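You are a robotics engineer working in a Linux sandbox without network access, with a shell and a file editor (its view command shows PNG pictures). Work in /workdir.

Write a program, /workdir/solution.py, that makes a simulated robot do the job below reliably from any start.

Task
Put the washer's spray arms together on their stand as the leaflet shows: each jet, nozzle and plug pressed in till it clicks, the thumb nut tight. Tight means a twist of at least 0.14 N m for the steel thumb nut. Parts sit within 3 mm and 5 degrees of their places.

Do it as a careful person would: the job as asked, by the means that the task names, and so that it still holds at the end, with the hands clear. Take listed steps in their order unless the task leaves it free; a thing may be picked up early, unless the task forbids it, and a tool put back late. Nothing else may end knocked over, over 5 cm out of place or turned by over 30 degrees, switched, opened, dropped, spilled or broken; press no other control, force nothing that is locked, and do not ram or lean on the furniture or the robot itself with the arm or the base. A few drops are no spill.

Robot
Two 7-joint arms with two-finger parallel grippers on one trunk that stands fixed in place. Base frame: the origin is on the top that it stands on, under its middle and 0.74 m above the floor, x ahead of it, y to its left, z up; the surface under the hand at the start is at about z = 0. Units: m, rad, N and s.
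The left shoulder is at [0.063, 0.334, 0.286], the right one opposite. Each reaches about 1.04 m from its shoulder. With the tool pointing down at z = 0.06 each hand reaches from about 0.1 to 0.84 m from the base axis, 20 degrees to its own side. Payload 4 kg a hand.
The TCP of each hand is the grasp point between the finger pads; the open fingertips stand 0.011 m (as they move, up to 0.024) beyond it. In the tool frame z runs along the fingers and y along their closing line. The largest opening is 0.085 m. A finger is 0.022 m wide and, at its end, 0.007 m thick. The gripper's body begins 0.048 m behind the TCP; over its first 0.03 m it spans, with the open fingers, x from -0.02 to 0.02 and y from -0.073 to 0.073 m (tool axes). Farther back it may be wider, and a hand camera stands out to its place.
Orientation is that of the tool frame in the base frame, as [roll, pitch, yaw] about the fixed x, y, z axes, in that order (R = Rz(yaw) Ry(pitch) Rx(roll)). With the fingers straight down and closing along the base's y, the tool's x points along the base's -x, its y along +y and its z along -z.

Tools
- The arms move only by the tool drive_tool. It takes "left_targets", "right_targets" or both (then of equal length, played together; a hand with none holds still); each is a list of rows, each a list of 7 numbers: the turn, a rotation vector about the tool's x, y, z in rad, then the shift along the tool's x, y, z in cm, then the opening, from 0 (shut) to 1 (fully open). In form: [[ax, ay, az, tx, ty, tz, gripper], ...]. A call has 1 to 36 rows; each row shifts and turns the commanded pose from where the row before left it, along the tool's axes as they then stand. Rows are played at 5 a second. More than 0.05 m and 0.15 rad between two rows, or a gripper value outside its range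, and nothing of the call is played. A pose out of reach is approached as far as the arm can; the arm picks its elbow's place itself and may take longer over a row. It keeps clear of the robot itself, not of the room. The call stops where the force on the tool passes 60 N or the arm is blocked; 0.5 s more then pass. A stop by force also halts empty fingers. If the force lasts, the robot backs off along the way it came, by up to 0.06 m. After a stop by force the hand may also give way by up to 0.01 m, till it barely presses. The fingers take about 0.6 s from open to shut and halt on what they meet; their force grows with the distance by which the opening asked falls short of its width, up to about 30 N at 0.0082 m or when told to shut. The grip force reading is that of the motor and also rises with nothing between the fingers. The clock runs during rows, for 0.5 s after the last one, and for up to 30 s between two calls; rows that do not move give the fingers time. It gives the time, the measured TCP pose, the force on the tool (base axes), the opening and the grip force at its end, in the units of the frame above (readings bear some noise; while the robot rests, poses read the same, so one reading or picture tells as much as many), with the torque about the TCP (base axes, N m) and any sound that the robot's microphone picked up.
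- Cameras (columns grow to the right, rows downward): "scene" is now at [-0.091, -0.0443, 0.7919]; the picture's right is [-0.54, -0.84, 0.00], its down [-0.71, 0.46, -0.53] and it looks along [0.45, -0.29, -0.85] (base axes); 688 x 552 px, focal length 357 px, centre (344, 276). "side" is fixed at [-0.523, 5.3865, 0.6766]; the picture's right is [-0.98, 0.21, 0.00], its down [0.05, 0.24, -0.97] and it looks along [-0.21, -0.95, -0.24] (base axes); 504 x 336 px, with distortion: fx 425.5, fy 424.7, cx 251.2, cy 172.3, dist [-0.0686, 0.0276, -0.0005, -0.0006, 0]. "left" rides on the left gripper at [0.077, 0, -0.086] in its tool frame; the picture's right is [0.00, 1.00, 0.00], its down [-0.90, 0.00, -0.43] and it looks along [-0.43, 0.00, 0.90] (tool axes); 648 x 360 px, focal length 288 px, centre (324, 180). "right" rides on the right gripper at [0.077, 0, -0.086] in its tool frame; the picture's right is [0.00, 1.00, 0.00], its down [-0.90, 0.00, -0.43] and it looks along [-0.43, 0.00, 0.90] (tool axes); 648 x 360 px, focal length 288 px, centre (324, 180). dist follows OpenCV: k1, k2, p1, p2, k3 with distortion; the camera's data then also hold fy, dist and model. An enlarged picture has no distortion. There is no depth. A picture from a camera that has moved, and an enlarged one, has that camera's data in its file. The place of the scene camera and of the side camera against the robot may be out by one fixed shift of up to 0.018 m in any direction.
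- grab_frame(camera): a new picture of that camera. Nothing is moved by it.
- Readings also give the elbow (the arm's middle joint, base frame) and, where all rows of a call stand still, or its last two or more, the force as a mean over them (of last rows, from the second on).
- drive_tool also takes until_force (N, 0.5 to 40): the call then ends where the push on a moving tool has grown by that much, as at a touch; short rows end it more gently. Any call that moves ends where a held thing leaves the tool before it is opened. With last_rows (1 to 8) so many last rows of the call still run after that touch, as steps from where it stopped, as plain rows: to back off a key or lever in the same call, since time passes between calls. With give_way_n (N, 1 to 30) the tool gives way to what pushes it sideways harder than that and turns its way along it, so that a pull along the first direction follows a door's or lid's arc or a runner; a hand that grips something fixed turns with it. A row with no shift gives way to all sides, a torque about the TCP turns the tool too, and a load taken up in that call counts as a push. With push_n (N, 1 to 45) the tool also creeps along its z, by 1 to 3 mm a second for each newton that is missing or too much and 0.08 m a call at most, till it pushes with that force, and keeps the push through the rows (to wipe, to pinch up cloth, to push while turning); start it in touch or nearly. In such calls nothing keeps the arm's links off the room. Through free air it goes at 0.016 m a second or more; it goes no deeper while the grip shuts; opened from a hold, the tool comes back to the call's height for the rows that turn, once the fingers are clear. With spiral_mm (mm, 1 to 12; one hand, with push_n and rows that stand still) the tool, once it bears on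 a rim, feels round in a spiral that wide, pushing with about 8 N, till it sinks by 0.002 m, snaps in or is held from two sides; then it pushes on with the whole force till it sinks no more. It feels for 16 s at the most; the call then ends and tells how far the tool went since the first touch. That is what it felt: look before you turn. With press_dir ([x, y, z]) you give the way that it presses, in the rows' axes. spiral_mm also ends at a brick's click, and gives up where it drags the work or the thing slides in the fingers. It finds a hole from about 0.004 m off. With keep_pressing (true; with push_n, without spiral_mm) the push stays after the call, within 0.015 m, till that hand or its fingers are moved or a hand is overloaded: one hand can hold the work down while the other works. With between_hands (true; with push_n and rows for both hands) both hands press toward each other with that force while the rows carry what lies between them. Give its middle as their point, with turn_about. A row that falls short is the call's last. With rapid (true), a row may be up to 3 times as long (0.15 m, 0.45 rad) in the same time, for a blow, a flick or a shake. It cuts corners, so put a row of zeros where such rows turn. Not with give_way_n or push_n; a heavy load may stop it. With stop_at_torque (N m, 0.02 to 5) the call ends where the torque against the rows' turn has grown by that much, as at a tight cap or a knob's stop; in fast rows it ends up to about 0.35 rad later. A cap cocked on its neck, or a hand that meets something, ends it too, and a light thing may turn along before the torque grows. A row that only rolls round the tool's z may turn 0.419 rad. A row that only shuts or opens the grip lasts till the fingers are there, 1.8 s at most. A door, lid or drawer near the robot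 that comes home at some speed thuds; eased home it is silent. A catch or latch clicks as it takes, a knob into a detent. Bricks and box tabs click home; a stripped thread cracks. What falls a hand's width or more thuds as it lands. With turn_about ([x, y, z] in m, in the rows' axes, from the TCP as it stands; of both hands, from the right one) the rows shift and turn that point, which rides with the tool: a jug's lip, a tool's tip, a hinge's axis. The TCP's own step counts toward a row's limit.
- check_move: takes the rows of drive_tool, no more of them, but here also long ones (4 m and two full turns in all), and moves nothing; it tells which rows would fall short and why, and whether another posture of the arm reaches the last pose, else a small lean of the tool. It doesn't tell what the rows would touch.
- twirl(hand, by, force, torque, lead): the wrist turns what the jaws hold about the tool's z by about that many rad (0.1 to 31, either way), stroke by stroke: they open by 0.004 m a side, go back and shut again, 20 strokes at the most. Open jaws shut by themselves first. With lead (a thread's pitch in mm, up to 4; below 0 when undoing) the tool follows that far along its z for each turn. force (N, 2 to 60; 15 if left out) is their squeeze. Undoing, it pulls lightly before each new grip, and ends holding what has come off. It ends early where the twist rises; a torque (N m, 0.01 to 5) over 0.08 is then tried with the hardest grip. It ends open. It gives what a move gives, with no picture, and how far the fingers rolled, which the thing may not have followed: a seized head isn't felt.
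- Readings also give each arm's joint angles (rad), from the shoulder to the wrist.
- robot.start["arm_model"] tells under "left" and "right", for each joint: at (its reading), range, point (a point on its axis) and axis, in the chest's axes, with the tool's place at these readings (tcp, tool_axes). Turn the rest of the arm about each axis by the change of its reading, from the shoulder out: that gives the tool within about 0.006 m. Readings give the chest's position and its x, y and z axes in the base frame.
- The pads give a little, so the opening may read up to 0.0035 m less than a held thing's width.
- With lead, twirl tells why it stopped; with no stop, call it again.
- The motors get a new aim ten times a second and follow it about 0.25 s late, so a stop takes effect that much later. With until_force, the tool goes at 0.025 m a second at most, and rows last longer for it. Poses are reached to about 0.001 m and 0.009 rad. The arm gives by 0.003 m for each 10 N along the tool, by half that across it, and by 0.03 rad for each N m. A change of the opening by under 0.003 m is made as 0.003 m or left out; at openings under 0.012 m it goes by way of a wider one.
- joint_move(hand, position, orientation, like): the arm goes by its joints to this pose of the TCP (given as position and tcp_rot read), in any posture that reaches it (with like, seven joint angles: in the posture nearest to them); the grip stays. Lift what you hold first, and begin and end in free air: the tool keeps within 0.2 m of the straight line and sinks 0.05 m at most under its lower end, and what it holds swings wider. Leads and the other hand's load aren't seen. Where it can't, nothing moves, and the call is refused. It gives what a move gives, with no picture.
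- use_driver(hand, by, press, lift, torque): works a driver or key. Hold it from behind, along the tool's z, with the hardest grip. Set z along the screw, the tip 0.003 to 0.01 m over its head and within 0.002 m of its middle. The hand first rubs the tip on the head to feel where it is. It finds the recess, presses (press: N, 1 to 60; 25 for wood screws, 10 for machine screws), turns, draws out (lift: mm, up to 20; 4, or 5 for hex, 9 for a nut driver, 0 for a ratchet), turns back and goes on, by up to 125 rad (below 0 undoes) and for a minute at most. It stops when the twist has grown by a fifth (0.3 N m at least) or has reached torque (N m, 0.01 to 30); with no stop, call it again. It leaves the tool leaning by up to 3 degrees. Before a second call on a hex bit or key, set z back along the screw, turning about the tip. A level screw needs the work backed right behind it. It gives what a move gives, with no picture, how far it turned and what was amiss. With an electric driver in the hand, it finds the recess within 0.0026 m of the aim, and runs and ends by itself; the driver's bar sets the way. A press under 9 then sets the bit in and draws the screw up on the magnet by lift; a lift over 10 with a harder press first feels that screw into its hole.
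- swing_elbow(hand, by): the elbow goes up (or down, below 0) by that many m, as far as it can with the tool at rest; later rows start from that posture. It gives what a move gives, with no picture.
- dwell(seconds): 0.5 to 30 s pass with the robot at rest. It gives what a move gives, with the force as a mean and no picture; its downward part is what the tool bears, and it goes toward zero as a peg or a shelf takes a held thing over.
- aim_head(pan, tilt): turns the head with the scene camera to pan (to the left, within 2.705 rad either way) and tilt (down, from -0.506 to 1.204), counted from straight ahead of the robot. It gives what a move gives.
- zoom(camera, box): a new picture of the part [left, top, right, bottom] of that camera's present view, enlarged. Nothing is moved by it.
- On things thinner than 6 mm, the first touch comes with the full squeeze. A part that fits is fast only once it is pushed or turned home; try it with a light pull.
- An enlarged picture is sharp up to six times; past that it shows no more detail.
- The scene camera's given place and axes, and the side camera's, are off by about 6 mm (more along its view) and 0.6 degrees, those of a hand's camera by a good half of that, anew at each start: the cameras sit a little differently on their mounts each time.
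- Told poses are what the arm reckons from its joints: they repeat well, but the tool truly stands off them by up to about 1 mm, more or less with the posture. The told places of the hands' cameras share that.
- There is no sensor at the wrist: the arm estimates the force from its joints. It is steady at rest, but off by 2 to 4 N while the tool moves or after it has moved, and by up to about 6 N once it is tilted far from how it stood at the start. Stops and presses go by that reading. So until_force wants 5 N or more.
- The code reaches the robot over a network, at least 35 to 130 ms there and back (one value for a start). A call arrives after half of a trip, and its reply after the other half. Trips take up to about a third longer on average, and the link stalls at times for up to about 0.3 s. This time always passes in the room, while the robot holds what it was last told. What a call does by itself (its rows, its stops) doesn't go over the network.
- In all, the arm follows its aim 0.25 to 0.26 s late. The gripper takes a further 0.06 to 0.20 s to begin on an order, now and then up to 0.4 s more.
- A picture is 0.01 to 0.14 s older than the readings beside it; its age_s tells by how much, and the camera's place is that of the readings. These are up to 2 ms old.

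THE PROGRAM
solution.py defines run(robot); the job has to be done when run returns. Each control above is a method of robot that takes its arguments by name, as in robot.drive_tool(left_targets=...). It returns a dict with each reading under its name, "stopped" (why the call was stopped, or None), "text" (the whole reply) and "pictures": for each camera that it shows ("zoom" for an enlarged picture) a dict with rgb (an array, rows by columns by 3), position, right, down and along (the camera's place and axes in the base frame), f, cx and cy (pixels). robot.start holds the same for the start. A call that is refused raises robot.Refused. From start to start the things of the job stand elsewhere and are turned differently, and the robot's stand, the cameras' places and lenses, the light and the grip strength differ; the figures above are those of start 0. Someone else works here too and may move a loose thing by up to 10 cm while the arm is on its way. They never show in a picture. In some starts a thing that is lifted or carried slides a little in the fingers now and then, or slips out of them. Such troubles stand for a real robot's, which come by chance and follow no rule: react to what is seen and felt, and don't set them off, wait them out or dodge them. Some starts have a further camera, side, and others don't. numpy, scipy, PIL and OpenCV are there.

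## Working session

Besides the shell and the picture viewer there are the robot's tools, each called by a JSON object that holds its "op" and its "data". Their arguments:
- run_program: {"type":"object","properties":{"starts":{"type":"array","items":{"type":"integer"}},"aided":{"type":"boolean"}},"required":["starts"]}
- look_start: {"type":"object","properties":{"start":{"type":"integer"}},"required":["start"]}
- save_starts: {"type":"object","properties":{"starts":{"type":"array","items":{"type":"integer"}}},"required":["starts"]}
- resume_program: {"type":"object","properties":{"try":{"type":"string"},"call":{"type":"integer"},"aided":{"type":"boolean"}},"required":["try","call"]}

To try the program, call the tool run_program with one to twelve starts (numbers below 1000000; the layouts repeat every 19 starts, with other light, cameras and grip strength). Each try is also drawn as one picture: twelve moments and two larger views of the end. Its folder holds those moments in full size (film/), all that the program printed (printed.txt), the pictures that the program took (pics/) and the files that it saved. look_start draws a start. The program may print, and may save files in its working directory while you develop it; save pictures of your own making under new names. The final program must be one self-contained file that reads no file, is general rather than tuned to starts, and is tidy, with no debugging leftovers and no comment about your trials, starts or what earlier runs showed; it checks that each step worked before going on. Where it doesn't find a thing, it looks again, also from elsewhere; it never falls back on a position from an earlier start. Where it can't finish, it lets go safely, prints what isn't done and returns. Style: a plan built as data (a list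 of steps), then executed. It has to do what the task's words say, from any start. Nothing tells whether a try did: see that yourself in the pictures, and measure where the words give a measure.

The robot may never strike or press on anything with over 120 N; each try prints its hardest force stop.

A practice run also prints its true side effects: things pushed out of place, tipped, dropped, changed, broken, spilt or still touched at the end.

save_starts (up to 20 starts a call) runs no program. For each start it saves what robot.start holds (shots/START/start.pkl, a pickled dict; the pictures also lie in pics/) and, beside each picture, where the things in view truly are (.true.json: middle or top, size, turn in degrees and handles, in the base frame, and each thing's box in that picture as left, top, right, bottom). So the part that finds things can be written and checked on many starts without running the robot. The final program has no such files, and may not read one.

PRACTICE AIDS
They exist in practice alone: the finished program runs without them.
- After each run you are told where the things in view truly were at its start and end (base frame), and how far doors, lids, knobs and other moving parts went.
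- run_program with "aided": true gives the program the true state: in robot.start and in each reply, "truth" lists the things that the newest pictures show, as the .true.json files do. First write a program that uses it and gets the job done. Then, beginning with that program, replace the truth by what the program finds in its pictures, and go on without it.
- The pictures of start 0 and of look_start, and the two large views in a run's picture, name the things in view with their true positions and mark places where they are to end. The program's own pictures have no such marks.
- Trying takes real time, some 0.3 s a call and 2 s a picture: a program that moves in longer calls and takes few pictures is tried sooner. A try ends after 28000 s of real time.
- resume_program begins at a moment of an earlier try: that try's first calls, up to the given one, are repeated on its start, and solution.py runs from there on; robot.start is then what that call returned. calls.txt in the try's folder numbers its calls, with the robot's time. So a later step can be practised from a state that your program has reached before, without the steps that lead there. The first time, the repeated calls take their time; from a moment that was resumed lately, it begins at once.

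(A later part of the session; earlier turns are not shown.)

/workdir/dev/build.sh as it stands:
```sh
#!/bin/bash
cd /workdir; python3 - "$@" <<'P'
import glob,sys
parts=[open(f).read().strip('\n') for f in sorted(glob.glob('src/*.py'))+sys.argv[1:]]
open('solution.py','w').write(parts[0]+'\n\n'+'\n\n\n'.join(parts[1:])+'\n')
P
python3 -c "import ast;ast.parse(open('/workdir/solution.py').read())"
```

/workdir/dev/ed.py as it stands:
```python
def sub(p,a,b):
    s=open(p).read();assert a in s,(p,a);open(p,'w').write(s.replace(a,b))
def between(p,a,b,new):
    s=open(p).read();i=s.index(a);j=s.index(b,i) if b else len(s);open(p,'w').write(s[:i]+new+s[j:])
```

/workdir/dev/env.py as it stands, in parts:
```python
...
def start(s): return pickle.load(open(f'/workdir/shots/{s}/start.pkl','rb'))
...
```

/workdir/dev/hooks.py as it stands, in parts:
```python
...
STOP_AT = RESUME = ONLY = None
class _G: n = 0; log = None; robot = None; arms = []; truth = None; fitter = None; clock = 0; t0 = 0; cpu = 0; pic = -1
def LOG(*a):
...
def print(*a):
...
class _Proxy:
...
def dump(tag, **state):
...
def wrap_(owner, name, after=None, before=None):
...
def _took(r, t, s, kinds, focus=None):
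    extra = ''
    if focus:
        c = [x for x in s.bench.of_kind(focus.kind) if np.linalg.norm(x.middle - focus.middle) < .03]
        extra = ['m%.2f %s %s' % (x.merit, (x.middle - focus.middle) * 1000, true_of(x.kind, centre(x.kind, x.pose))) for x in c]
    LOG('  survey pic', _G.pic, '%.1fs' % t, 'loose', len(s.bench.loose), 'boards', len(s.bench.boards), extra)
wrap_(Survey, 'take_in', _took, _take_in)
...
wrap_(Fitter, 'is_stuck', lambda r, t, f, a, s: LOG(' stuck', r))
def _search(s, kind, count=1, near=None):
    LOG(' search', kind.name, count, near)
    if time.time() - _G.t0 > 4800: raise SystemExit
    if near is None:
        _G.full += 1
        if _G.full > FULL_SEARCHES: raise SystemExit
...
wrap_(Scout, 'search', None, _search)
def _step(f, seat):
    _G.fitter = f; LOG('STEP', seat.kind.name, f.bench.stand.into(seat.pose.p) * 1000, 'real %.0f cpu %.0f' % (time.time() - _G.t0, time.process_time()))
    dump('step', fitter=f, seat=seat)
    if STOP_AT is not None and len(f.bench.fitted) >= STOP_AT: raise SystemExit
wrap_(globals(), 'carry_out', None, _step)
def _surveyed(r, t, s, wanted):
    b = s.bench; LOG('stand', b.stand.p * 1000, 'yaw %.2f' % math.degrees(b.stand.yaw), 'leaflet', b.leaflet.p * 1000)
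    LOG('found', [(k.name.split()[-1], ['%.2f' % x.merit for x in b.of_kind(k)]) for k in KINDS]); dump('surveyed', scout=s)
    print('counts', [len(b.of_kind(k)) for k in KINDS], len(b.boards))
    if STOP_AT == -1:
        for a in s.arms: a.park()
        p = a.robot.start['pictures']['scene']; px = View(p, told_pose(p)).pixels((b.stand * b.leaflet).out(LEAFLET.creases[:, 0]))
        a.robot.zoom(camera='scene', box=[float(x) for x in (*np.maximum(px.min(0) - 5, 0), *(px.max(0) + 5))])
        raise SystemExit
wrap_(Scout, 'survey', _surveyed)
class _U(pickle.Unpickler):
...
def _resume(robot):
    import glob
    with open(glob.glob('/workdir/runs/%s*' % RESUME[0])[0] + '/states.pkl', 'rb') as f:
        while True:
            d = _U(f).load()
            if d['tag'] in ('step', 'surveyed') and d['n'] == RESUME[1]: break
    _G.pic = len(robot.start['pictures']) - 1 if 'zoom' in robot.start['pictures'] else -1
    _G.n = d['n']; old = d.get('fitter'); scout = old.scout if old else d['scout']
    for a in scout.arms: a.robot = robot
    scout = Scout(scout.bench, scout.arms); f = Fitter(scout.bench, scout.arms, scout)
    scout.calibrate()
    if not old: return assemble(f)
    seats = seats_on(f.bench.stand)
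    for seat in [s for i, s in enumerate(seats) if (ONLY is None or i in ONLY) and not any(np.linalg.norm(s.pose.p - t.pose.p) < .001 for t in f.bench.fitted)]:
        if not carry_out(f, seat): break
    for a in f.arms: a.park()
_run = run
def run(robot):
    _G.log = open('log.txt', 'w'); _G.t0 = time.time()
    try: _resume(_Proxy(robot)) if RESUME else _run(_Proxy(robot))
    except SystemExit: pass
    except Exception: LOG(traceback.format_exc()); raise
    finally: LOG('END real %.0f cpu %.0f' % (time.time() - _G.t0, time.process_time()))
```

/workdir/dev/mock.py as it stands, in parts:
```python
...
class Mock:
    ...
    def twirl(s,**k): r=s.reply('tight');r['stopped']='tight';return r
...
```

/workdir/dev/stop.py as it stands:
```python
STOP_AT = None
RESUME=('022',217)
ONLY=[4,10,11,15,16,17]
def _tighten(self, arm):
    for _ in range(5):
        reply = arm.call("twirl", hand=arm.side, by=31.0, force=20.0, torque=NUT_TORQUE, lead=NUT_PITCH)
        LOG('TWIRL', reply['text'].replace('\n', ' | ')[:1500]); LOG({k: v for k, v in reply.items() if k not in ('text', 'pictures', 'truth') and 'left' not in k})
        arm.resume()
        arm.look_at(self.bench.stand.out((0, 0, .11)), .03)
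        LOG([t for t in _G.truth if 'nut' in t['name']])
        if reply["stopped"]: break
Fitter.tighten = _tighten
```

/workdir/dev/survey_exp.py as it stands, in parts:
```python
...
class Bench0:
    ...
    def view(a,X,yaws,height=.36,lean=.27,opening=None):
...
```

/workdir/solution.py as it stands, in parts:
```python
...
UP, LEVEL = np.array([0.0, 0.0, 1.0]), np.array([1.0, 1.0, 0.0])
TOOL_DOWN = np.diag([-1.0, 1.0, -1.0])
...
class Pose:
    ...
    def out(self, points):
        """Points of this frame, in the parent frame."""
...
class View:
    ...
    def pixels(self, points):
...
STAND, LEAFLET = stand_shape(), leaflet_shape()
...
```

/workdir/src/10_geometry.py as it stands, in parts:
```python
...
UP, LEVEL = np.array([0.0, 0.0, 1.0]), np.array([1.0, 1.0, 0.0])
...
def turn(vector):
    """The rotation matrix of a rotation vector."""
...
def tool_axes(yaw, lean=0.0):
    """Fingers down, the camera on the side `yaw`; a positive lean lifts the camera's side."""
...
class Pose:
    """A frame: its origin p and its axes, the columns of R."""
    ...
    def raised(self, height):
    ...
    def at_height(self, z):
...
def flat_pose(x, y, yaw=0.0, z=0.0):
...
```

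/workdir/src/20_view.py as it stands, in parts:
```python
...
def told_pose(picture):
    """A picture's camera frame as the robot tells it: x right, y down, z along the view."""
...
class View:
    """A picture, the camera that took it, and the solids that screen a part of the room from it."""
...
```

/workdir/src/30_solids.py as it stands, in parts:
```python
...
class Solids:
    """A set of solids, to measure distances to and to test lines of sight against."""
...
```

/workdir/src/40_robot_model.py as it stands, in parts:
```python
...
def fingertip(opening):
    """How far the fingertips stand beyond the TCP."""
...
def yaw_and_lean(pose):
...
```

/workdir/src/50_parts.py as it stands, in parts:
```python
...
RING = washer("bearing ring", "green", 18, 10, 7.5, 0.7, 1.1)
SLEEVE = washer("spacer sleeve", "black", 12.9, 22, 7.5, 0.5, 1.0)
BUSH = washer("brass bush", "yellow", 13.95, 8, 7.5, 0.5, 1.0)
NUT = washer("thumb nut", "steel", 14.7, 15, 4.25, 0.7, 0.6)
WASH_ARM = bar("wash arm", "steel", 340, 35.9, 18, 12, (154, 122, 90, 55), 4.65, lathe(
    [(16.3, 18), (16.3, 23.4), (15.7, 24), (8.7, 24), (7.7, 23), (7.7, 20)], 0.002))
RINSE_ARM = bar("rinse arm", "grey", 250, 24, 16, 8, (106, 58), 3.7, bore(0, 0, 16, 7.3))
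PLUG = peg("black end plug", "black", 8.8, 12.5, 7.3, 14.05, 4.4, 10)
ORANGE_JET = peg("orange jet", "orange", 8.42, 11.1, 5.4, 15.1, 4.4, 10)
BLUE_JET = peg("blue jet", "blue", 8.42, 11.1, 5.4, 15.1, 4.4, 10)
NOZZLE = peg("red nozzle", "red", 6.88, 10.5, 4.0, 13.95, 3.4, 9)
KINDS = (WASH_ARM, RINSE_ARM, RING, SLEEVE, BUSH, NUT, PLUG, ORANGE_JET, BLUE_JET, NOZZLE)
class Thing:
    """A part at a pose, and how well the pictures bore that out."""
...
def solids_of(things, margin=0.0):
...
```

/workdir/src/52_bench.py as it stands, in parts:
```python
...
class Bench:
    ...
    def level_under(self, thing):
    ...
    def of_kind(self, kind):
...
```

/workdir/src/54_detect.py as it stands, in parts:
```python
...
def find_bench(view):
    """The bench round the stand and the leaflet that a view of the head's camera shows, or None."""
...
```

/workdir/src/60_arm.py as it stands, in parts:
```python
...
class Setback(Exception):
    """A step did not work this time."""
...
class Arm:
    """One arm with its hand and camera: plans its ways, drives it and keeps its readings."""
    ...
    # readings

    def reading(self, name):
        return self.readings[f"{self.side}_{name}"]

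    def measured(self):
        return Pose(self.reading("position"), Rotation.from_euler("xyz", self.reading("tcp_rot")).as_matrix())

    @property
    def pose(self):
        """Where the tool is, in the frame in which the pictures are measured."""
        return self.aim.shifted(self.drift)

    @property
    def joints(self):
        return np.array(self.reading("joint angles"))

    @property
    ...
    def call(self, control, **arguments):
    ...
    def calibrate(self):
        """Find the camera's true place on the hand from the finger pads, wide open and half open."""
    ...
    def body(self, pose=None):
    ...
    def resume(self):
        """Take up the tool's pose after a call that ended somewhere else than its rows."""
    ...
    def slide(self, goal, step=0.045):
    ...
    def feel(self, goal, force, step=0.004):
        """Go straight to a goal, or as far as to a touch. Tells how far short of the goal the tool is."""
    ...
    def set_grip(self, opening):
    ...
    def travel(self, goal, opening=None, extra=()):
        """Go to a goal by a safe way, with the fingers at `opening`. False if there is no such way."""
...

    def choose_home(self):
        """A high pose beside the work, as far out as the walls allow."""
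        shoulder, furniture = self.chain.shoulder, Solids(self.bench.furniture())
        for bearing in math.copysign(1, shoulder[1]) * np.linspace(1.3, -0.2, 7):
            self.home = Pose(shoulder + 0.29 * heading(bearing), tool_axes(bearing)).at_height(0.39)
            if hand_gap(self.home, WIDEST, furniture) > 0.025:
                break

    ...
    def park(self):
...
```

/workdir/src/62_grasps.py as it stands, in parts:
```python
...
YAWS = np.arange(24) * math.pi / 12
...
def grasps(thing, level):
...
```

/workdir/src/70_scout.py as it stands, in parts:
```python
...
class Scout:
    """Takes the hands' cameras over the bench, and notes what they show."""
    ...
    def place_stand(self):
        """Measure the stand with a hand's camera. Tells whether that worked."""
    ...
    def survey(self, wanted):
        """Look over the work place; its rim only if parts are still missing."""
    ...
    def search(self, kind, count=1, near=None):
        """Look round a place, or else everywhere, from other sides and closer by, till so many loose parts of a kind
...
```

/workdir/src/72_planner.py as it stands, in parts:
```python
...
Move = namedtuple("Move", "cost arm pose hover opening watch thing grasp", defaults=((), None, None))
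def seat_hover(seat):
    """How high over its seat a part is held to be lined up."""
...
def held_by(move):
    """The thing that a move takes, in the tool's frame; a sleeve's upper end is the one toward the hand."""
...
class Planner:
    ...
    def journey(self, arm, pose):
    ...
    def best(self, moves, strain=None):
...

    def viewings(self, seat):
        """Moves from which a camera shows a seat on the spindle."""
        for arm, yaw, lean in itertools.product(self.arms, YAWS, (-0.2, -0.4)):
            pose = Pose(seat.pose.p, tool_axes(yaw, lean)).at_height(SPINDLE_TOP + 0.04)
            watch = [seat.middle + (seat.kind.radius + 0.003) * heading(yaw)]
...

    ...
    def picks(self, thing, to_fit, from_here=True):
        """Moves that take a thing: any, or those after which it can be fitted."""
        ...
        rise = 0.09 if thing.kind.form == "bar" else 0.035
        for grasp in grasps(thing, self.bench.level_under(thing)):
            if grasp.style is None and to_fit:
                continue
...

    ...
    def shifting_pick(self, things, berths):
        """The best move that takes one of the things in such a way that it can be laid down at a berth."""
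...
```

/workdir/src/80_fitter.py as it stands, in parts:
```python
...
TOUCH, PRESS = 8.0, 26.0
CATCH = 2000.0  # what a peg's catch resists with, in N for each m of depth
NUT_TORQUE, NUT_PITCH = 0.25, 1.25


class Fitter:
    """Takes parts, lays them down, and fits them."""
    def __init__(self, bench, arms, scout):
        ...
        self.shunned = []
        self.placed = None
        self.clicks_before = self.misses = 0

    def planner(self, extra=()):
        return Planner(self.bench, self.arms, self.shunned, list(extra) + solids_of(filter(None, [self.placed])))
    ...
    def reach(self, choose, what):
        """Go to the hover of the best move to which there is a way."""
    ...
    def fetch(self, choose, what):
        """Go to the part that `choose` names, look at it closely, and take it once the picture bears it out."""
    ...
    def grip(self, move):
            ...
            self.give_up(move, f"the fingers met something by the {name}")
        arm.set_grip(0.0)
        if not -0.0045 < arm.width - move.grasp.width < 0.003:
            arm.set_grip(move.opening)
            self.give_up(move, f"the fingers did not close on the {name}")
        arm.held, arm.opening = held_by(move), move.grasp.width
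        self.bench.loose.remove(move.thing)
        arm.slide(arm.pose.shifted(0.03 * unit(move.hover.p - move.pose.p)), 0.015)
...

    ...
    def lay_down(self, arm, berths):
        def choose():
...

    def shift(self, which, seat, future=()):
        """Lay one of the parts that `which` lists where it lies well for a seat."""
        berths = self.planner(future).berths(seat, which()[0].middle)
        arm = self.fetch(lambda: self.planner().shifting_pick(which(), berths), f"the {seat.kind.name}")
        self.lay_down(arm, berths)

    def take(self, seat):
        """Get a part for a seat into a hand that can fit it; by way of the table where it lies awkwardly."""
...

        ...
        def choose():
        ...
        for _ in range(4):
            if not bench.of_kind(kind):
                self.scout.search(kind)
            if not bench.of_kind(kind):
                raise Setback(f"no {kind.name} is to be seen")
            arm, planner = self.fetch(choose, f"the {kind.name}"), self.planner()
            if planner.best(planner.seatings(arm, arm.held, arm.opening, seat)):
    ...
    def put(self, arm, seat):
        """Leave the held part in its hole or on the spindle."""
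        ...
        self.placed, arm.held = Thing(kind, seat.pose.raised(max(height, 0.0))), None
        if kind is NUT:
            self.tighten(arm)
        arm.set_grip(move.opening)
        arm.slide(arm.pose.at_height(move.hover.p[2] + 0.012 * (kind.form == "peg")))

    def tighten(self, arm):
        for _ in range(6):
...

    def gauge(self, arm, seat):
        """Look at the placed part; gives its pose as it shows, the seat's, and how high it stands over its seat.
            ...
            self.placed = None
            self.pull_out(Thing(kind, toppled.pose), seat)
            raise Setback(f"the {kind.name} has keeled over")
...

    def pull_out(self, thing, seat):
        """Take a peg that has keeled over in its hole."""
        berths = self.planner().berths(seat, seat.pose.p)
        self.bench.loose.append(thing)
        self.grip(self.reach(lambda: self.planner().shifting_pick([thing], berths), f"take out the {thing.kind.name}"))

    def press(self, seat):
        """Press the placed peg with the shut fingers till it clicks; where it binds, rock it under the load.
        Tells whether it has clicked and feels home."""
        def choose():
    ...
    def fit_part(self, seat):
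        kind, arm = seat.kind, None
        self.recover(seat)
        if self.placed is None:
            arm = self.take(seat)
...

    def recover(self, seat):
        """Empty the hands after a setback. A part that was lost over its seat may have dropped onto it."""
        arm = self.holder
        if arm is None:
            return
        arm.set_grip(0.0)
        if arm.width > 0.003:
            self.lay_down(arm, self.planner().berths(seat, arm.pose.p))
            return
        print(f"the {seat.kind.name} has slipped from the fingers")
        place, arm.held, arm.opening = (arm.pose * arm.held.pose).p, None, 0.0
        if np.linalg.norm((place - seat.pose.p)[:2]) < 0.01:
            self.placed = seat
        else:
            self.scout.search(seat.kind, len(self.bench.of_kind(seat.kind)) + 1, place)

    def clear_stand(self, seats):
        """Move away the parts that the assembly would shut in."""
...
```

```bash
cd /workdir && awk -F'[# ]' '$2>378 && $2<436' runs/036*/log.txt | grep -v "seat pic\|REFUSED\|!!" | cut -c1-170 | sed 's/>> joint_move.*/JM stop/; s/survey pic//'; sed -n 386,390p runs/036*/calls.txt;  grep -n "def fingertip" -A6 src/*.py; grep -n "def finger_solids" -A22 src/*.py
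```

```text
#380 646s  travel right True [ 397.6 -878.7   60.3] yaw -15 lean 0 0.2s
#382 646s    22 1.3s loose 10 boards 2 ['m0.72 [ 0.6 -1.1  0.1] true [-1.2 -0.2  0. ] tilt 0 yaw -20.0']
#386 652s  feel short 0.6 F [-1.2  0.1 -1.2] w 40.0
#388 654s  gripped brass bush (0.0,) cost 0.14 w 25.5
#389 655s JM stop
#390 656s  search brass bush 1 [ 0.4 -0.9  0. ]
#391 658s  travel right True [ 348.5 -848.5  256.6] yaw -45 lean 15 0.2s
#393 658s    24 4.2s loose 10 boards 2 
#393 658s    24 2.5s loose 10 boards 2 
#395 670s  travel right True [ 405.  -869.2   60.3] yaw -45 lean 0 0.2s
#397 670s    25 1.0s loose 10 boards 2 ['m0.61 [ 0.6 -0.5 -0.2] true [-0.6  0.6  0.3] tilt 0 yaw -29.0']
#401 676s  feel short 0.4 F [-2.1 -0.5  0.1] w 40.0
#403 678s  gripped brass bush (0.0,) cost 0.13 w 27.3
#404 681s JM stop
#405 682s  search brass bush 1 [ 0.5 -0.7  0.1]
#406 688s  travel right True [ 451.5 -648.5  256.6] yaw -135 lean 15 0.2s
#408 688s    27 4.1s loose 10 boards 2 
#408 688s    27 4.9s loose 10 boards 2 
#410 702s  travel right True [ 474.8 -752.4   60.3] yaw -135 lean 0 0.1s
#412 702s    28 1.0s loose 10 boards 2 ['m0.73 [ 0.2 -0.4 -0.2] true [-1.  -0.2  0.1] tilt 0 yaw -29.0']
#416 708s  feel short 0.6 F [ 0.5 -1.2 -0.3] w 40.0
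#418 710s >> drive_tool {} ['stopped in row 2 (right hand): the held thing left the tool; the commanded pose is now the measured one']
#419 711s  search brass bush 1 [ 0.5 -0.8  0. ]
#420 713s  travel right True [ 451.5 -648.5  256.6] yaw -135 lean 15 0.1s
#422 713s    30 3.1s loose 10 boards 2 
#422 713s    30 4.8s loose 10 boards 2 
#424 726s  travel right True [ 484.2 -769.8   60.3] yaw -135 lean 0 0.1s
#426 726s    31 0.9s loose 10 boards 2 ['m0.72 [ 0.1 -0.9 -0.2] true [-1.3  0.7  0.1] tilt 0 yaw -31.0']
#430 732s  feel short 0.8 F [-0.4  0.3  1. ] w 40.0
#432 734s  gripped brass bush (0.0,) cost 0.14 w 27.3
#433 737s  travel right True [ 375.2 -449.7  162.9] yaw -135 lean 0 0.1s
#435 737s   hold pic 32 sup 0.68 seen 0.94 size 0.1 moved [0.3 0.2 0.5] [-0.1 -0.3 -0. ] true [-1.2  0.7  0.8] tilt 0 yaw -31.0
386 652.1 s drive_tool
387 653.2 s drive_tool
388 654.2 s drive_tool
389 655.2 s joint_move
390 656.0 s drive_tool
src/40_robot_model.py:10:def fingertip(opening):
src/40_robot_model.py-11-    """How far the fingertips stand beyond the TCP."""
src/40_robot_model.py-12-    return math.sqrt(0.05715 ** 2 - (opening / 2 - 0.0057) ** 2) - 0.0328
src/40_robot_model.py-13-
src/40_robot_model.py-14-
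src/40_robot_model.py-15-def finger_solids(opening):
src/40_robot_model.py-16-    tip, inner, tool = fingertip(opening), opening / 2, Pose()
src/40_robot_model.py:15:def finger_solids(opening):
src/40_robot_model.py-16-    tip, inner, tool = fingertip(opening), opening / 2, Pose()
src/40_robot_model.py-17-    solids = []
src/40_robot_model.py-18-    for side in (1, -1):
src/40_robot_model.py-19-        solids += [block(tool, (-PAD_HALF_WIDTH, side * inner, tip - PAD_LENGTH),
src/40_robot_model.py-20-                         (PAD_HALF_WIDTH, side * (inner + PAD_THICKNESS), tip)),
src/40_robot_model.py-21-                   block(tool, (-0.0085, side * (inner + PAD_THICKNESS), tip - PAD_LENGTH),
src/40_robot_model.py-22-                         (0.0085, side * (inner + 0.0135), tip - 0.0065))]
src/40_robot_model.py-23-    return solids
src/40_robot_model.py-24-
src/40_robot_model.py-25-
src/40_robot_model.py-26-def palm_solids(opening):
src/40_robot_model.py-27-    """The heel of the hand, its palm and the finger links, in the tool's frame."""
src/40_robot_model.py-28-    tip, inner, tool = fingertip(opening), opening / 2, Pose()
src/40_robot_model.py-29-    solids = [block(tool, (-0.019, -0.02, -0.062), (0.019, 0.02, -0.046)),
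src/40_robot_model.py-30-              block(tool, (-0.019, -0.04, -0.1), (0.019, 0.04, -0.062))]
src/40_robot_model.py-31-    for side in (1, -1):
src/40_robot_model.py-32-        hinge, knee = (0.0, side * (inner + 0.008), tip - 0.043), (0.0, side * (inner + 0.025), tip - 0.052)
src/40_robot_model.py-33-        knuckle = (0.0, side * (0.057 + 0.11 * opening), -0.062 - 0.25 * opening)
src/40_robot_model.py-34-        for a, b, half_width in ((hinge, knee, 0.0135), (knee, knuckle, 0.0135),
src/40_robot_model.py-35-                                 (knuckle, (0.0, side * 0.03, -0.088), 0.008),
src/40_robot_model.py-36-                                 (hinge, (0.0, side * 0.0127, -0.083), 0.0195)):
src/40_robot_model.py-37-            length = np.linalg.norm(np.subtract(b, a))
```

```bash
cd /workdir && cat > /tmp/e.py <<'P'
exec(open('dev/ed.py').read())
F='src/80_fitter.py'
sub(F,'''        self.placed = None
        self.clicks_before = self.misses = 0
''','''        self.placed = None
        self.clicks_before = self.misses = 0
        self.has_searched = False
''')
sub(F,'''        arm.held, arm.opening = held_by(move), move.grasp.width
''','''        arm.held, arm.opening, self.has_searched = held_by(move), move.grasp.width, False
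''')
sub(F,'''    def shift(self, which, seat, future=()):
        """Lay one of the parts that `which` lists where it lies well for a seat."""
        berths = self.planner(future).berths(seat, which()[0].middle)
''','''    def shift(self, which, seat, future=()):
        """Lay one of the parts that `which` lists where it lies well for a seat."""
        berths = self.planner(future).berths(seat, seat.pose.p)
''')
sub(F,'''            if not bench.of_kind(kind):
                self.scout.search(kind)
            if not bench.of_kind(kind):
                raise Setback(f"no {kind.name} is to be seen")
''','''            if not self.has_searched and not any(planner.best(planner.picks(thing, False))
                                                 for planner in [self.planner()] for thing in bench.of_kind(kind)):
                self.has_searched = True
                self.scout.search(kind, len(bench.of_kind(kind)) + 1)
            if not bench.of_kind(kind):
                raise Setback(f"no {kind.name} is to be seen")
''')
sub(F,'''        if kind is NUT:
            self.tighten(arm)
        arm.set_grip''','''        arm.set_grip''')
between(F,'    def tighten(','    def gauge(','')
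between(F,'    def pull_out(','    def press(','''    def pull_out(self, thing, seat):
        """Take back a part that sits askew in its hole or on the spindle."""
        self.placed = None
        self.bench.loose.append(thing)
        berths = self.planner().berths(seat, seat.pose.p)
        arm = self.grip(self.reach(lambda: self.planner().shifting_pick([thing], berths), f"take out the {thing.kind.name}"))
        arm.slide(arm.pose.raised(max(0.0, seat.pose.p[2] + seat_hover(seat) - (arm.pose * arm.held.pose).p[2])), 0.015)

''')
sub(F,'''            self.placed = None
            self.pull_out(Thing(kind, toppled.pose), seat)''','''            self.pull_out(Thing(kind, toppled.pose), seat)''')
between(F,'    @property\n    def clicks(','    def recover(','''    def twirl(self, arm, place, by):
        """Turn the nut for some strokes, with the tool set upright at a place."""
        arm.slide(Pose(place, tool_axes(yaw_and_lean(arm.pose)[0])), 0.015)
        reply = arm.call("twirl", hand=arm.side, by=by, force=20.0, torque=math.copysign(1.0, -by) > 0 and 1.0 or NUT_TORQUE,
                         lead=math.copysign(NUT_PITCH, by))
        arm.resume()
        arm.grip = arm.opening = arm.width
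        return reply

    def tighten(self, seat):
        """Turn the placed nut till it goes no further under the torque. Tells whether it is then home."""
        move = self.reach(lambda: self.planner().best(self.planner().turnings(seat)), "turn the thumb nut")
        arm, is_tight = move.arm, False
        place = move.pose.p + (self.gauge(arm, seat)[1].p - seat.pose.p) * LEVEL
        for _ in range(8):
            reply = self.twirl(arm, place, 31.0)
            is_tight = "torque asked" in (reply["stopped"] or "") and reply.get("fingers rolled", 0.0) < 1.5
            if is_tight:
                break
        arm.slide(arm.pose.at_height(move.hover.p[2]))
        if self.gauge(arm, seat)[-1] < HOME:
            return is_tight
        for _ in range(4):
            if self.twirl(arm, place, -31.0)["stopped"]:
                break
        arm.set_grip(move.opening)
        arm.slide(arm.pose.at_height(move.hover.p[2]))
        self.pull_out(Thing(NUT, self.gauge(arm, seat)[0]), seat)
        return False

    def check(self, seat, arm):
        """Tell from a picture whether the placed part is home on the spindle; if not, take it back."""
        arm = arm or self.reach(lambda: self.planner().best(self.planner().viewings(seat)), f"see the {seat.kind.name}").arm
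        pose, _, height = self.gauge(arm, seat)
        if height > HOME:
            self.pull_out(Thing(seat.kind, pose), seat)
        return height <= HOME

    @property
    def clicks(self):
        return sum(arm.clicks for arm in self.arms)

    def fit_part(self, seat):
        kind, arm = seat.kind, None
        self.recover(seat)
        if self.placed is None:
            arm = self.take(seat)
            self.put(arm, seat)
        if not (self.press(seat) if kind.form == "peg" else self.tighten(seat) if kind is NUT else self.check(seat, arm)):
            raise Setback(f"the {kind.name} is not home")
        self.placed, self.shunned = None, []
        self.bench.fitted.append(seat)

''')
sub(F,'torque=math.copysign(1.0, -by) > 0 and 1.0 or NUT_TORQUE,','torque=NUT_TORQUE * (1 if by > 0 else 3),')
sub(F,'NUT_TORQUE, NUT_PITCH = 0.25, 1.25\n','NUT_TORQUE, NUT_PITCH = 0.25, 1.25\nHOME = 0.0035  # how high over its seat a picture may show a part that is home\n')
sub(F,'''    def clear_stand(''','''    def let_go(self, seat):
        """Empty the hands for good: at a berth, or else on whatever lies below."""
        try:
            self.recover(seat)
        except Setback:
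            arm = self.holder
            if arm is not None:
                arm.feel(arm.pose.at_height(0.0), TOUCH)
                arm.held = None
                arm.set_grip(arm.opening + 0.01)
                arm.slide(arm.pose.raised(0.04))

    def clear_stand(''')
sub('src/72_planner.py','''    def viewings(self, seat):''','''    def turnings(self, seat):
        """Moves that set the open fingers round the nut."""
        width = 2 * seat.kind.radius
        for arm, yaw in itertools.product(self.arms, YAWS):
            pose = Pose(seat.pose.p, tool_axes(yaw)).raised(0.004 + fingertip(width))
            yield Move(self.journey(arm, pose), arm, pose, pose.raised(0.036), width + 0.014)

    def viewings(self, seat):''')
sub('src/72_planner.py','''        for grasp in grasps(thing, self.bench.level_under(thing)):''','''        level = self.bench.level_under(thing)
        for grasp in grasps(thing, level if thing.foot < level + 0.004 else thing.foot):''')
P
python3 /tmp/e.py
cat > src/90_plan.py <<'P'
# ---------------------------------------------------------------- the job

# A part, and its seat in the stand's frame: x, y and z in mm, and its turn.
Place = namedtuple("Place", "kind x y z yaw", defaults=(0.0,))

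LEAFLET_ORDER = [
    Place(RING, 0, 0, 24),
    Place(WASH_ARM, 0, 0, 34, math.pi / 2),
    *[Place(kind, 0, side * y, 52) for kind, y in ((BLUE_JET, 55), (BLUE_JET, 90), (ORANGE_JET, 122), (PLUG, 154))
      for side in (1, -1)],
    Place(SLEEVE, 0, 0, 58),
    Place(RINSE_ARM, 0, 0, 80),
    *[Place(NOZZLE, side * x, 0, 96) for x in (58, 106) for side in (1, -1)],
    Place(BUSH, 0, 0, 96),
    Place(NUT, 0, 0, 104),
]


class Job:
    """The things that a step of the plan can do. Each raises a Setback if it has not worked."""

    def __init__(self, robot):
        self.robot, readings = robot, dict(robot.start)
        self.arms = [Arm(robot, side, readings) for side in ("left", "right")]
        for arm, other in zip(self.arms, self.arms[::-1]):
            arm.other = other
        self.head_pans = itertools.cycle((None, 0.0, -0.6, 0.6))
        self.scout = self.fitter = self.seat = None
        self.seats = {}

    def find_stand(self):
        pan, picture = next(self.head_pans), self.robot.start["pictures"]["scene"]
        if pan is not None:
            self.arms[0].call("aim_head", pan=pan, tilt=0.95)
            picture = self.arms[0].call("grab_frame", camera="scene")["pictures"]["scene"]
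        screen = Solids([solid for arm in self.arms for solid in arm.body() + [arm.foot]])
        bench = find_bench(View(picture, told_pose(picture), screen))
        if bench is None:
            raise Setback("the head's camera does not show the stand")
        for arm in self.arms:
            arm.take_bench(bench)
        self.scout = Scout(bench, self.arms)
        if not self.scout.place_stand():
            raise Setback("the hands' cameras do not show the stand")
        self.fitter = Fitter(bench, self.arms, self.scout)
        for place in LEAFLET_ORDER:
            pose = flat_pose(place.x / 1000, place.y / 1000, place.yaw, place.z / 1000)
            self.seats[place] = Thing(place.kind, bench.stand * pose)

    def find_parts(self):
        self.scout.survey([place.kind for place in LEAFLET_ORDER])
        self.scout.calibrate()

    def make_room(self, kind):
        seats = list(self.seats.values())
        last = max(number for number, seat in enumerate(seats) if seat.kind is kind)
        self.seat = seats[last]
        self.fitter.free(self.seat, solids_of(seats[:last]))

    def fit(self, place):
        self.seat = self.seats[place]
        self.fitter.fit_part(self.seat)

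    def withdraw(self):
        if self.fitter is None:
            return
        self.fitter.let_go(self.seat)
        for arm in sorted(self.arms, key=lambda arm: arm.pose.p[2]):
            if not (arm.park() or arm.travel(arm.pose.at_height(0.3))):
                raise Setback(f"the {arm.side} arm finds no way out of the work")


Step = namedtuple("Step", "what action arguments attempts is_needed", defaults=((), 4, True))

PLAN = [
    Step("find the stand", Job.find_stand, attempts=8),
    Step("find the parts", Job.find_parts),
    *[Step(f"keep the {kind.name} within reach", Job.make_room, (kind,), is_needed=False) for kind in KINDS[3:]],
    *[Step(f"fit the {place.kind.name}", Job.fit, (place,), attempts=12) for place in LEAFLET_ORDER],
]
LAST_STEP = Step("take the hands away", Job.withdraw)


def carry_out(job, step):
    """Try a step till it works. Tells whether it did."""
    for _ in range(step.attempts):
        try:
            step.action(job, *step.arguments)
            return True
        except Setback as setback:
            print(f"{step.what}: {setback}")
    return False


def run(robot):
    job = Job(robot)
    undone = list(itertools.dropwhile(lambda step: carry_out(job, step) or not step.is_needed, PLAN))
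    if not carry_out(job, LAST_STEP):
        undone.append(LAST_STEP)
    print("Not done: " + "; ".join(step.what for step in undone) if undone else "The spray arms are put together.")
P
cat > /tmp/e.py <<'P'
exec(open('dev/ed.py').read())
F='src/80_fitter.py'
between(F,'    def clear_stand(',None,'''    def free(self, seat, future):
        """Move away the parts for a seat that the solids yet to come would shut in."""
        def shut_in():
            return self.planner(future).shut_in(seat.kind)

        self.recover(seat)
        for _ in self.bench.of_kind(seat.kind):
            if shut_in():
                berths = self.planner(future).berths(seat, shut_in()[0].middle)
                arm = self.fetch(lambda: self.planner().shifting_pick(shut_in(), berths), f"the {seat.kind.name}")
                self.lay_down(arm, berths)
''')
between(F,'    def shift(','    def take(','')
sub(F,'''        if np.linalg.norm((place - seat.pose.p)[:2]) < 0.01:
            self.placed = seat
''','''        if np.linalg.norm((place - seat.pose.p)[:2]) < 0.01 and self.is_due(seat):
            self.placed = seat
''') if 0 else None
sub(F,'''    def recover(self, seat):
        """Empty the hands after a setback. A part that was lost over its seat may have dropped onto it."""
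        arm = self.holder
        if arm is None:
            return
        arm.set_grip(0.0)
        if arm.width > 0.003:
            self.lay_down(arm, self.planner().berths(seat, arm.pose.p))
            return
''','''    def recover(self, seat, is_due=False):
        """Empty the hands after a setback. A part that was due and was lost over its seat may have dropped onto it."""
        arm = self.holder
        if arm is None:
            return
        seat = seat if seat.kind is arm.held.kind else Thing(arm.held.kind, seat.pose)
        arm.set_grip(0.0)
        if arm.width > 0.003:
            self.lay_down(arm, self.planner().berths(seat, arm.pose.p))
            return
''')
sub(F,'if np.linalg.norm((place - seat.pose.p)[:2]) < 0.01:','if is_due and np.linalg.norm((place - seat.pose.p)[:2]) < 0.01:')
sub(F,'''        self.recover(seat)
        if self.placed is None:''','''        self.recover(seat, is_due=True)
        if self.placed is None:''')
sub('src/60_arm.py','''    def choose_home(self):
        """A high pose beside the work, as far out as the walls allow."""
        shoulder, furniture = self.chain.shoulder, Solids(self.bench.furniture())
''','''    def take_bench(self, bench):
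        """Note the bench, and choose a home: a high pose beside the work, as far out as the walls allow."""
        self.bench, shoulder, furniture = bench, self.chain.shoulder, Solids(bench.furniture())
''')
H='dev/hooks.py'
between(H,'def _step(f, seat):','def _surveyed','''def _step(job, step):
    f = _G.fitter = job.fitter; LOG('STEP', step.what, step.arguments[0][1:4] if step.action is Job.fit else '', 'real %.0f cpu %.0f' % (time.time() - _G.t0, time.process_time()))
    if step.action is Job.fit:
        dump('step', fitter=f, seat=job.seats[step.arguments[0]])
        if STOP_AT is not None and len(f.bench.fitted) >= STOP_AT: raise SystemExit
    if time.time() - _G.t0 > LIMIT: raise SystemExit
LIMIT = 12000
wrap_(globals(), 'carry_out', None, _step)
''')
sub(H,'time.time() - _G.t0 > 4800','time.time() - _G.t0 > LIMIT')
between(H,'    scout = Scout(scout.bench, scout.arms); f =','_run = run','''    job = Job.__new__(Job); job.robot, job.arms = robot, scout.arms
    job.scout = Scout(scout.bench, scout.arms); f = job.fitter = Fitter(scout.bench, scout.arms, job.scout)
    job.seats = {p: Thing(p.kind, f.bench.stand * flat_pose(p.x / 1000, p.y / 1000, p.yaw, p.z / 1000)) for p in LEAFLET_ORDER}
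    job.scout.calibrate()
    for i, step in enumerate(s for s in PLAN if s.action is Job.fit):
        if (ONLY is None or i in ONLY) and not any(np.linalg.norm(job.seats[step.arguments[0]].pose.p - t.pose.p) < .001 for t in f.bench.fitted):
            if not carry_out(job, step): break
    carry_out(job, LAST_STEP)
''')
sub(H,"def _search(s,","""wrap_(Fitter, 'twirl', lambda r, t, f, a, *x: LOG(' twirl', a.measured().p * 1000, a.joints, a.reading('elbow'), r['stopped']))
def _search(s,""")
P
python3 /tmp/e.py; sed -n '/def take(self/,/# fitting/p' src/80_fitter.py; grep -n "def tool_axes" -A8 src/10_geometry.py; grep -n "def yaw_and_lean" -A8 src/10_geometry.py; cat dev/mock.py | head -40
```

```text
    def take(self, seat):
        """Get a part for a seat into a hand that can fit it; by way of the table where it lies awkwardly."""
        bench, kind = self.bench, seat.kind

        @functools.lru_cache(maxsize=1)
        def berths():
            return self.planner().berths(seat, self.holder.pose.p if self.holder else bench.of_kind(kind)[0].middle)

        def choose():
            planner, things = self.planner(), bench.of_kind(kind)
            direct = planner.direct_pick(things, seat)
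            least = min((cost for cost in planner.seat_costs.values() if cost is not None), default=0.0)
            if not things or direct and direct.cost < least + (4.0 if kind.form == "bar" else 2.6):
                return direct
            return planner.shifting_pick(things, berths()) or direct

        for _ in range(4):
            if not self.has_searched and not any(planner.best(planner.picks(thing, False))
                                                 for planner in [self.planner()] for thing in bench.of_kind(kind)):
                self.has_searched = True
                self.scout.search(kind, len(bench.of_kind(kind)) + 1)
            if not bench.of_kind(kind):
                raise Setback(f"no {kind.name} is to be seen")
            arm, planner = self.fetch(choose, f"the {kind.name}"), self.planner()
            if planner.best(planner.seatings(arm, arm.held, arm.opening, seat)):
                return arm
            self.lay_down(arm, berths())
        raise Setback(f"the {kind.name} cannot be held so that it fits")

    # fitting
53:def tool_axes(yaw, lean=0.0):
54-    """Fingers down, the camera on the side `yaw`; a positive lean lifts the camera's side."""
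55-    return about_z(yaw + math.pi) @ TOOL_DOWN @ about_y(lean)
56-
57-
58-class Pose:
59-    """A frame: its origin p and its axes, the columns of R."""
60-
61-    def __init__(self, p=(0.0, 0.0, 0.0), R=None):
"""Planner test: kinematic mock robot, perfect perception. usage: mock.py run-name..."""
exec(open('/workdir/dev/env.py').read())
import os,builtins
class Mock:
    class Refused(Exception): pass
    def __init__(s,arms):
        s.arms={a.side:a for a in arms};s.q={a.side:a.joints for a in arms};s.cmd={a.side:a.aim for a in arms};s.w={a.side:a.width for a in arms};s.block={a.side:0 for a in arms};s.clock=0;s.start={};s.snap=False
    def play(s,side,rows):
        p=s.cmd[side];c=s.arms[side].chain
        for r in rows:
            p=p*Pose(np.array(r[3:6])/100,turn(r[:3]));q=c.posture(p)
            if c.slack(q)<-.2: return None,None
        return q,p
    def joint_move(s,hand,position,orientation,like):
        s.clock+=.8+2.85*abs(s.q[hand]-like).max();s.q[hand]=np.array(like);s.cmd[hand]=Pose(position,Rotation.from_euler('xyz',orientation).as_matrix());return s.reply()
    def reply(s,text=''):
        r=dict(stopped=None,text=text,clock=s.clock)
        for k in s.q: r.update({k+'_position':s.cmd[k].p,k+'_tcp_rot':Rotation.from_matrix(s.cmd[k].R).as_euler('xyz'),k+'_joint angles':s.q[k],k+'_gripper_width':s.w[k]})
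        return r
    def drive_tool(s,left_targets=None,right_targets=None,**k):
        side='left' if left_targets else 'right';rows=left_targets or right_targets
        for r in rows: assert np.linalg.norm(r[:3])<=.15 and np.linalg.norm(r[3:6])<=5,r
        q,p=s.play(side,rows);s.clock+=.2*len(rows)+.6
        if q is None: return s.reply('out of reach')
        s.q[side],s.cmd[side]=q,p;want=rows[-1][6]*WIDEST
        if want>s.w[side]+1e-6 and abs(s.w[side]-s.block[side])<1e-6: s.block[side]=0
        s.w[side]=max(want,s.block[side])
        return s.reply('heard: snap' if s.snap else '')
    def check_move(s,left_targets=None,right_targets=None):
        return s.reply('fall short' if s.play('left' if left_targets else 'right',left_targets or right_targets)[0] is None else '')
    def twirl(s,**k): r=s.reply('tight');r['stopped']='tight';return r
exec(open('/workdir/dev/mockpatch.py').read())
for name in sys.argv[1:]:
    scout=next(states(name,['surveyed']))['scout'];arms=scout.arms;M=Mock(arms);scout=Scout(scout.bench,arms)
    for a in arms: a.chain.sense=np.sign(a.chain.axes[0,2]);a.chain.shoulder=np.array([*a.chain.points[0,:2],a.chain.points[1,2]]);a.is_calibrated=True;a.robot=M;a.drift=np.zeros(3);a.clicks=0
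    f=Fitter(scout.bench,arms,scout);T0=time.time();N=dict(stage=0,setback=0);print('==',name)
    assemble(f)
    print('==',name,'fitted',len(f.bench.fitted),N,'clock %.0f cpu %.0f'%(M.clock,time.time()-T0),flush=True)
```

```bash
cd /workdir && cat > /tmp/e.py <<'P'
exec(open('dev/ed.py').read())
F='src/80_fitter.py'
between(F,'            if not self.has_searched and not any(','                self.has_searched = True','            if not self.has_searched and choose() is None:\n')
between(F,'''        for _ in range(4):
            if self.twirl(arm, place, -31.0)''','    def check(','''        self.undo(arm, place, seat)
        return False

    def undo(self, arm, place, seat):
        """Turn back a nut that has stuck on its way down, and take it off."""
        for _ in range(4):
            self.twirl(arm, place + 0.004 * UP, -31.0)
            if arm.width < 2 * NUT.radius + 0.003:
                self.placed, arm.grip = None, 0.0
                arm.held = Thing(NUT, Pose((0.0, 0.0, fingertip(arm.width)), TOOL_DOWN))
                break
        arm.slide(arm.pose.at_height(place[2] + 0.04), 0.015)

''')
between('src/90_plan.py','    job = Job(robot)\n','    if not carry_out(job, LAST','''    job, undone = Job(robot), list(PLAN)
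    while undone and (carry_out(job, undone[0]) or not undone[0].is_needed):
        undone.pop(0)
''')
H='dev/hooks.py'
between(H,'    if STOP_AT == -1:','wrap_(Scout, \'survey\'','')
sub(H,'''    try: _resume(''','''    try: _resume(''')
sub(H,'def _surveyed(','''def _leaflet(r, t, view):
    if r is not None and not hasattr(_G, 'leaf'):
        _G.leaf = 1; px = view.pixels((r.stand * r.leaflet).out(LEAFLET.creases[:, 0]))
        p = _G.robot.zoom(camera='scene', box=[float(x) for x in (*np.maximum(px.min(0) - 5, 0), *(px.max(0) + 5))])
        cv2.imwrite('leaflet.png', np.ascontiguousarray(p['pictures']['zoom']['rgb'][..., ::-1]))
wrap_(globals(), 'find_bench', _leaflet)
def _surveyed(''')
sub(H,"    try: _resume(_Proxy(robot)) if RESUME else _run(_Proxy(robot))","    _G.robot = _Proxy(robot)\n    try: _resume(_G.robot) if RESUME else _run(_G.robot)")
P
python3 /tmp/e.py; grep -n "TOOL_DOWN =" src/*; echo "STOP_AT = 2" > dev/stop.py; dev/build.sh dev/hooks.py dev/stop.py; python3 -c "
import solution; print(len(solution.PLAN))"
```

```text
src/10_geometry.py:4:TOOL_DOWN = np.diag([-1.0, 1.0, -1.0])
27
```

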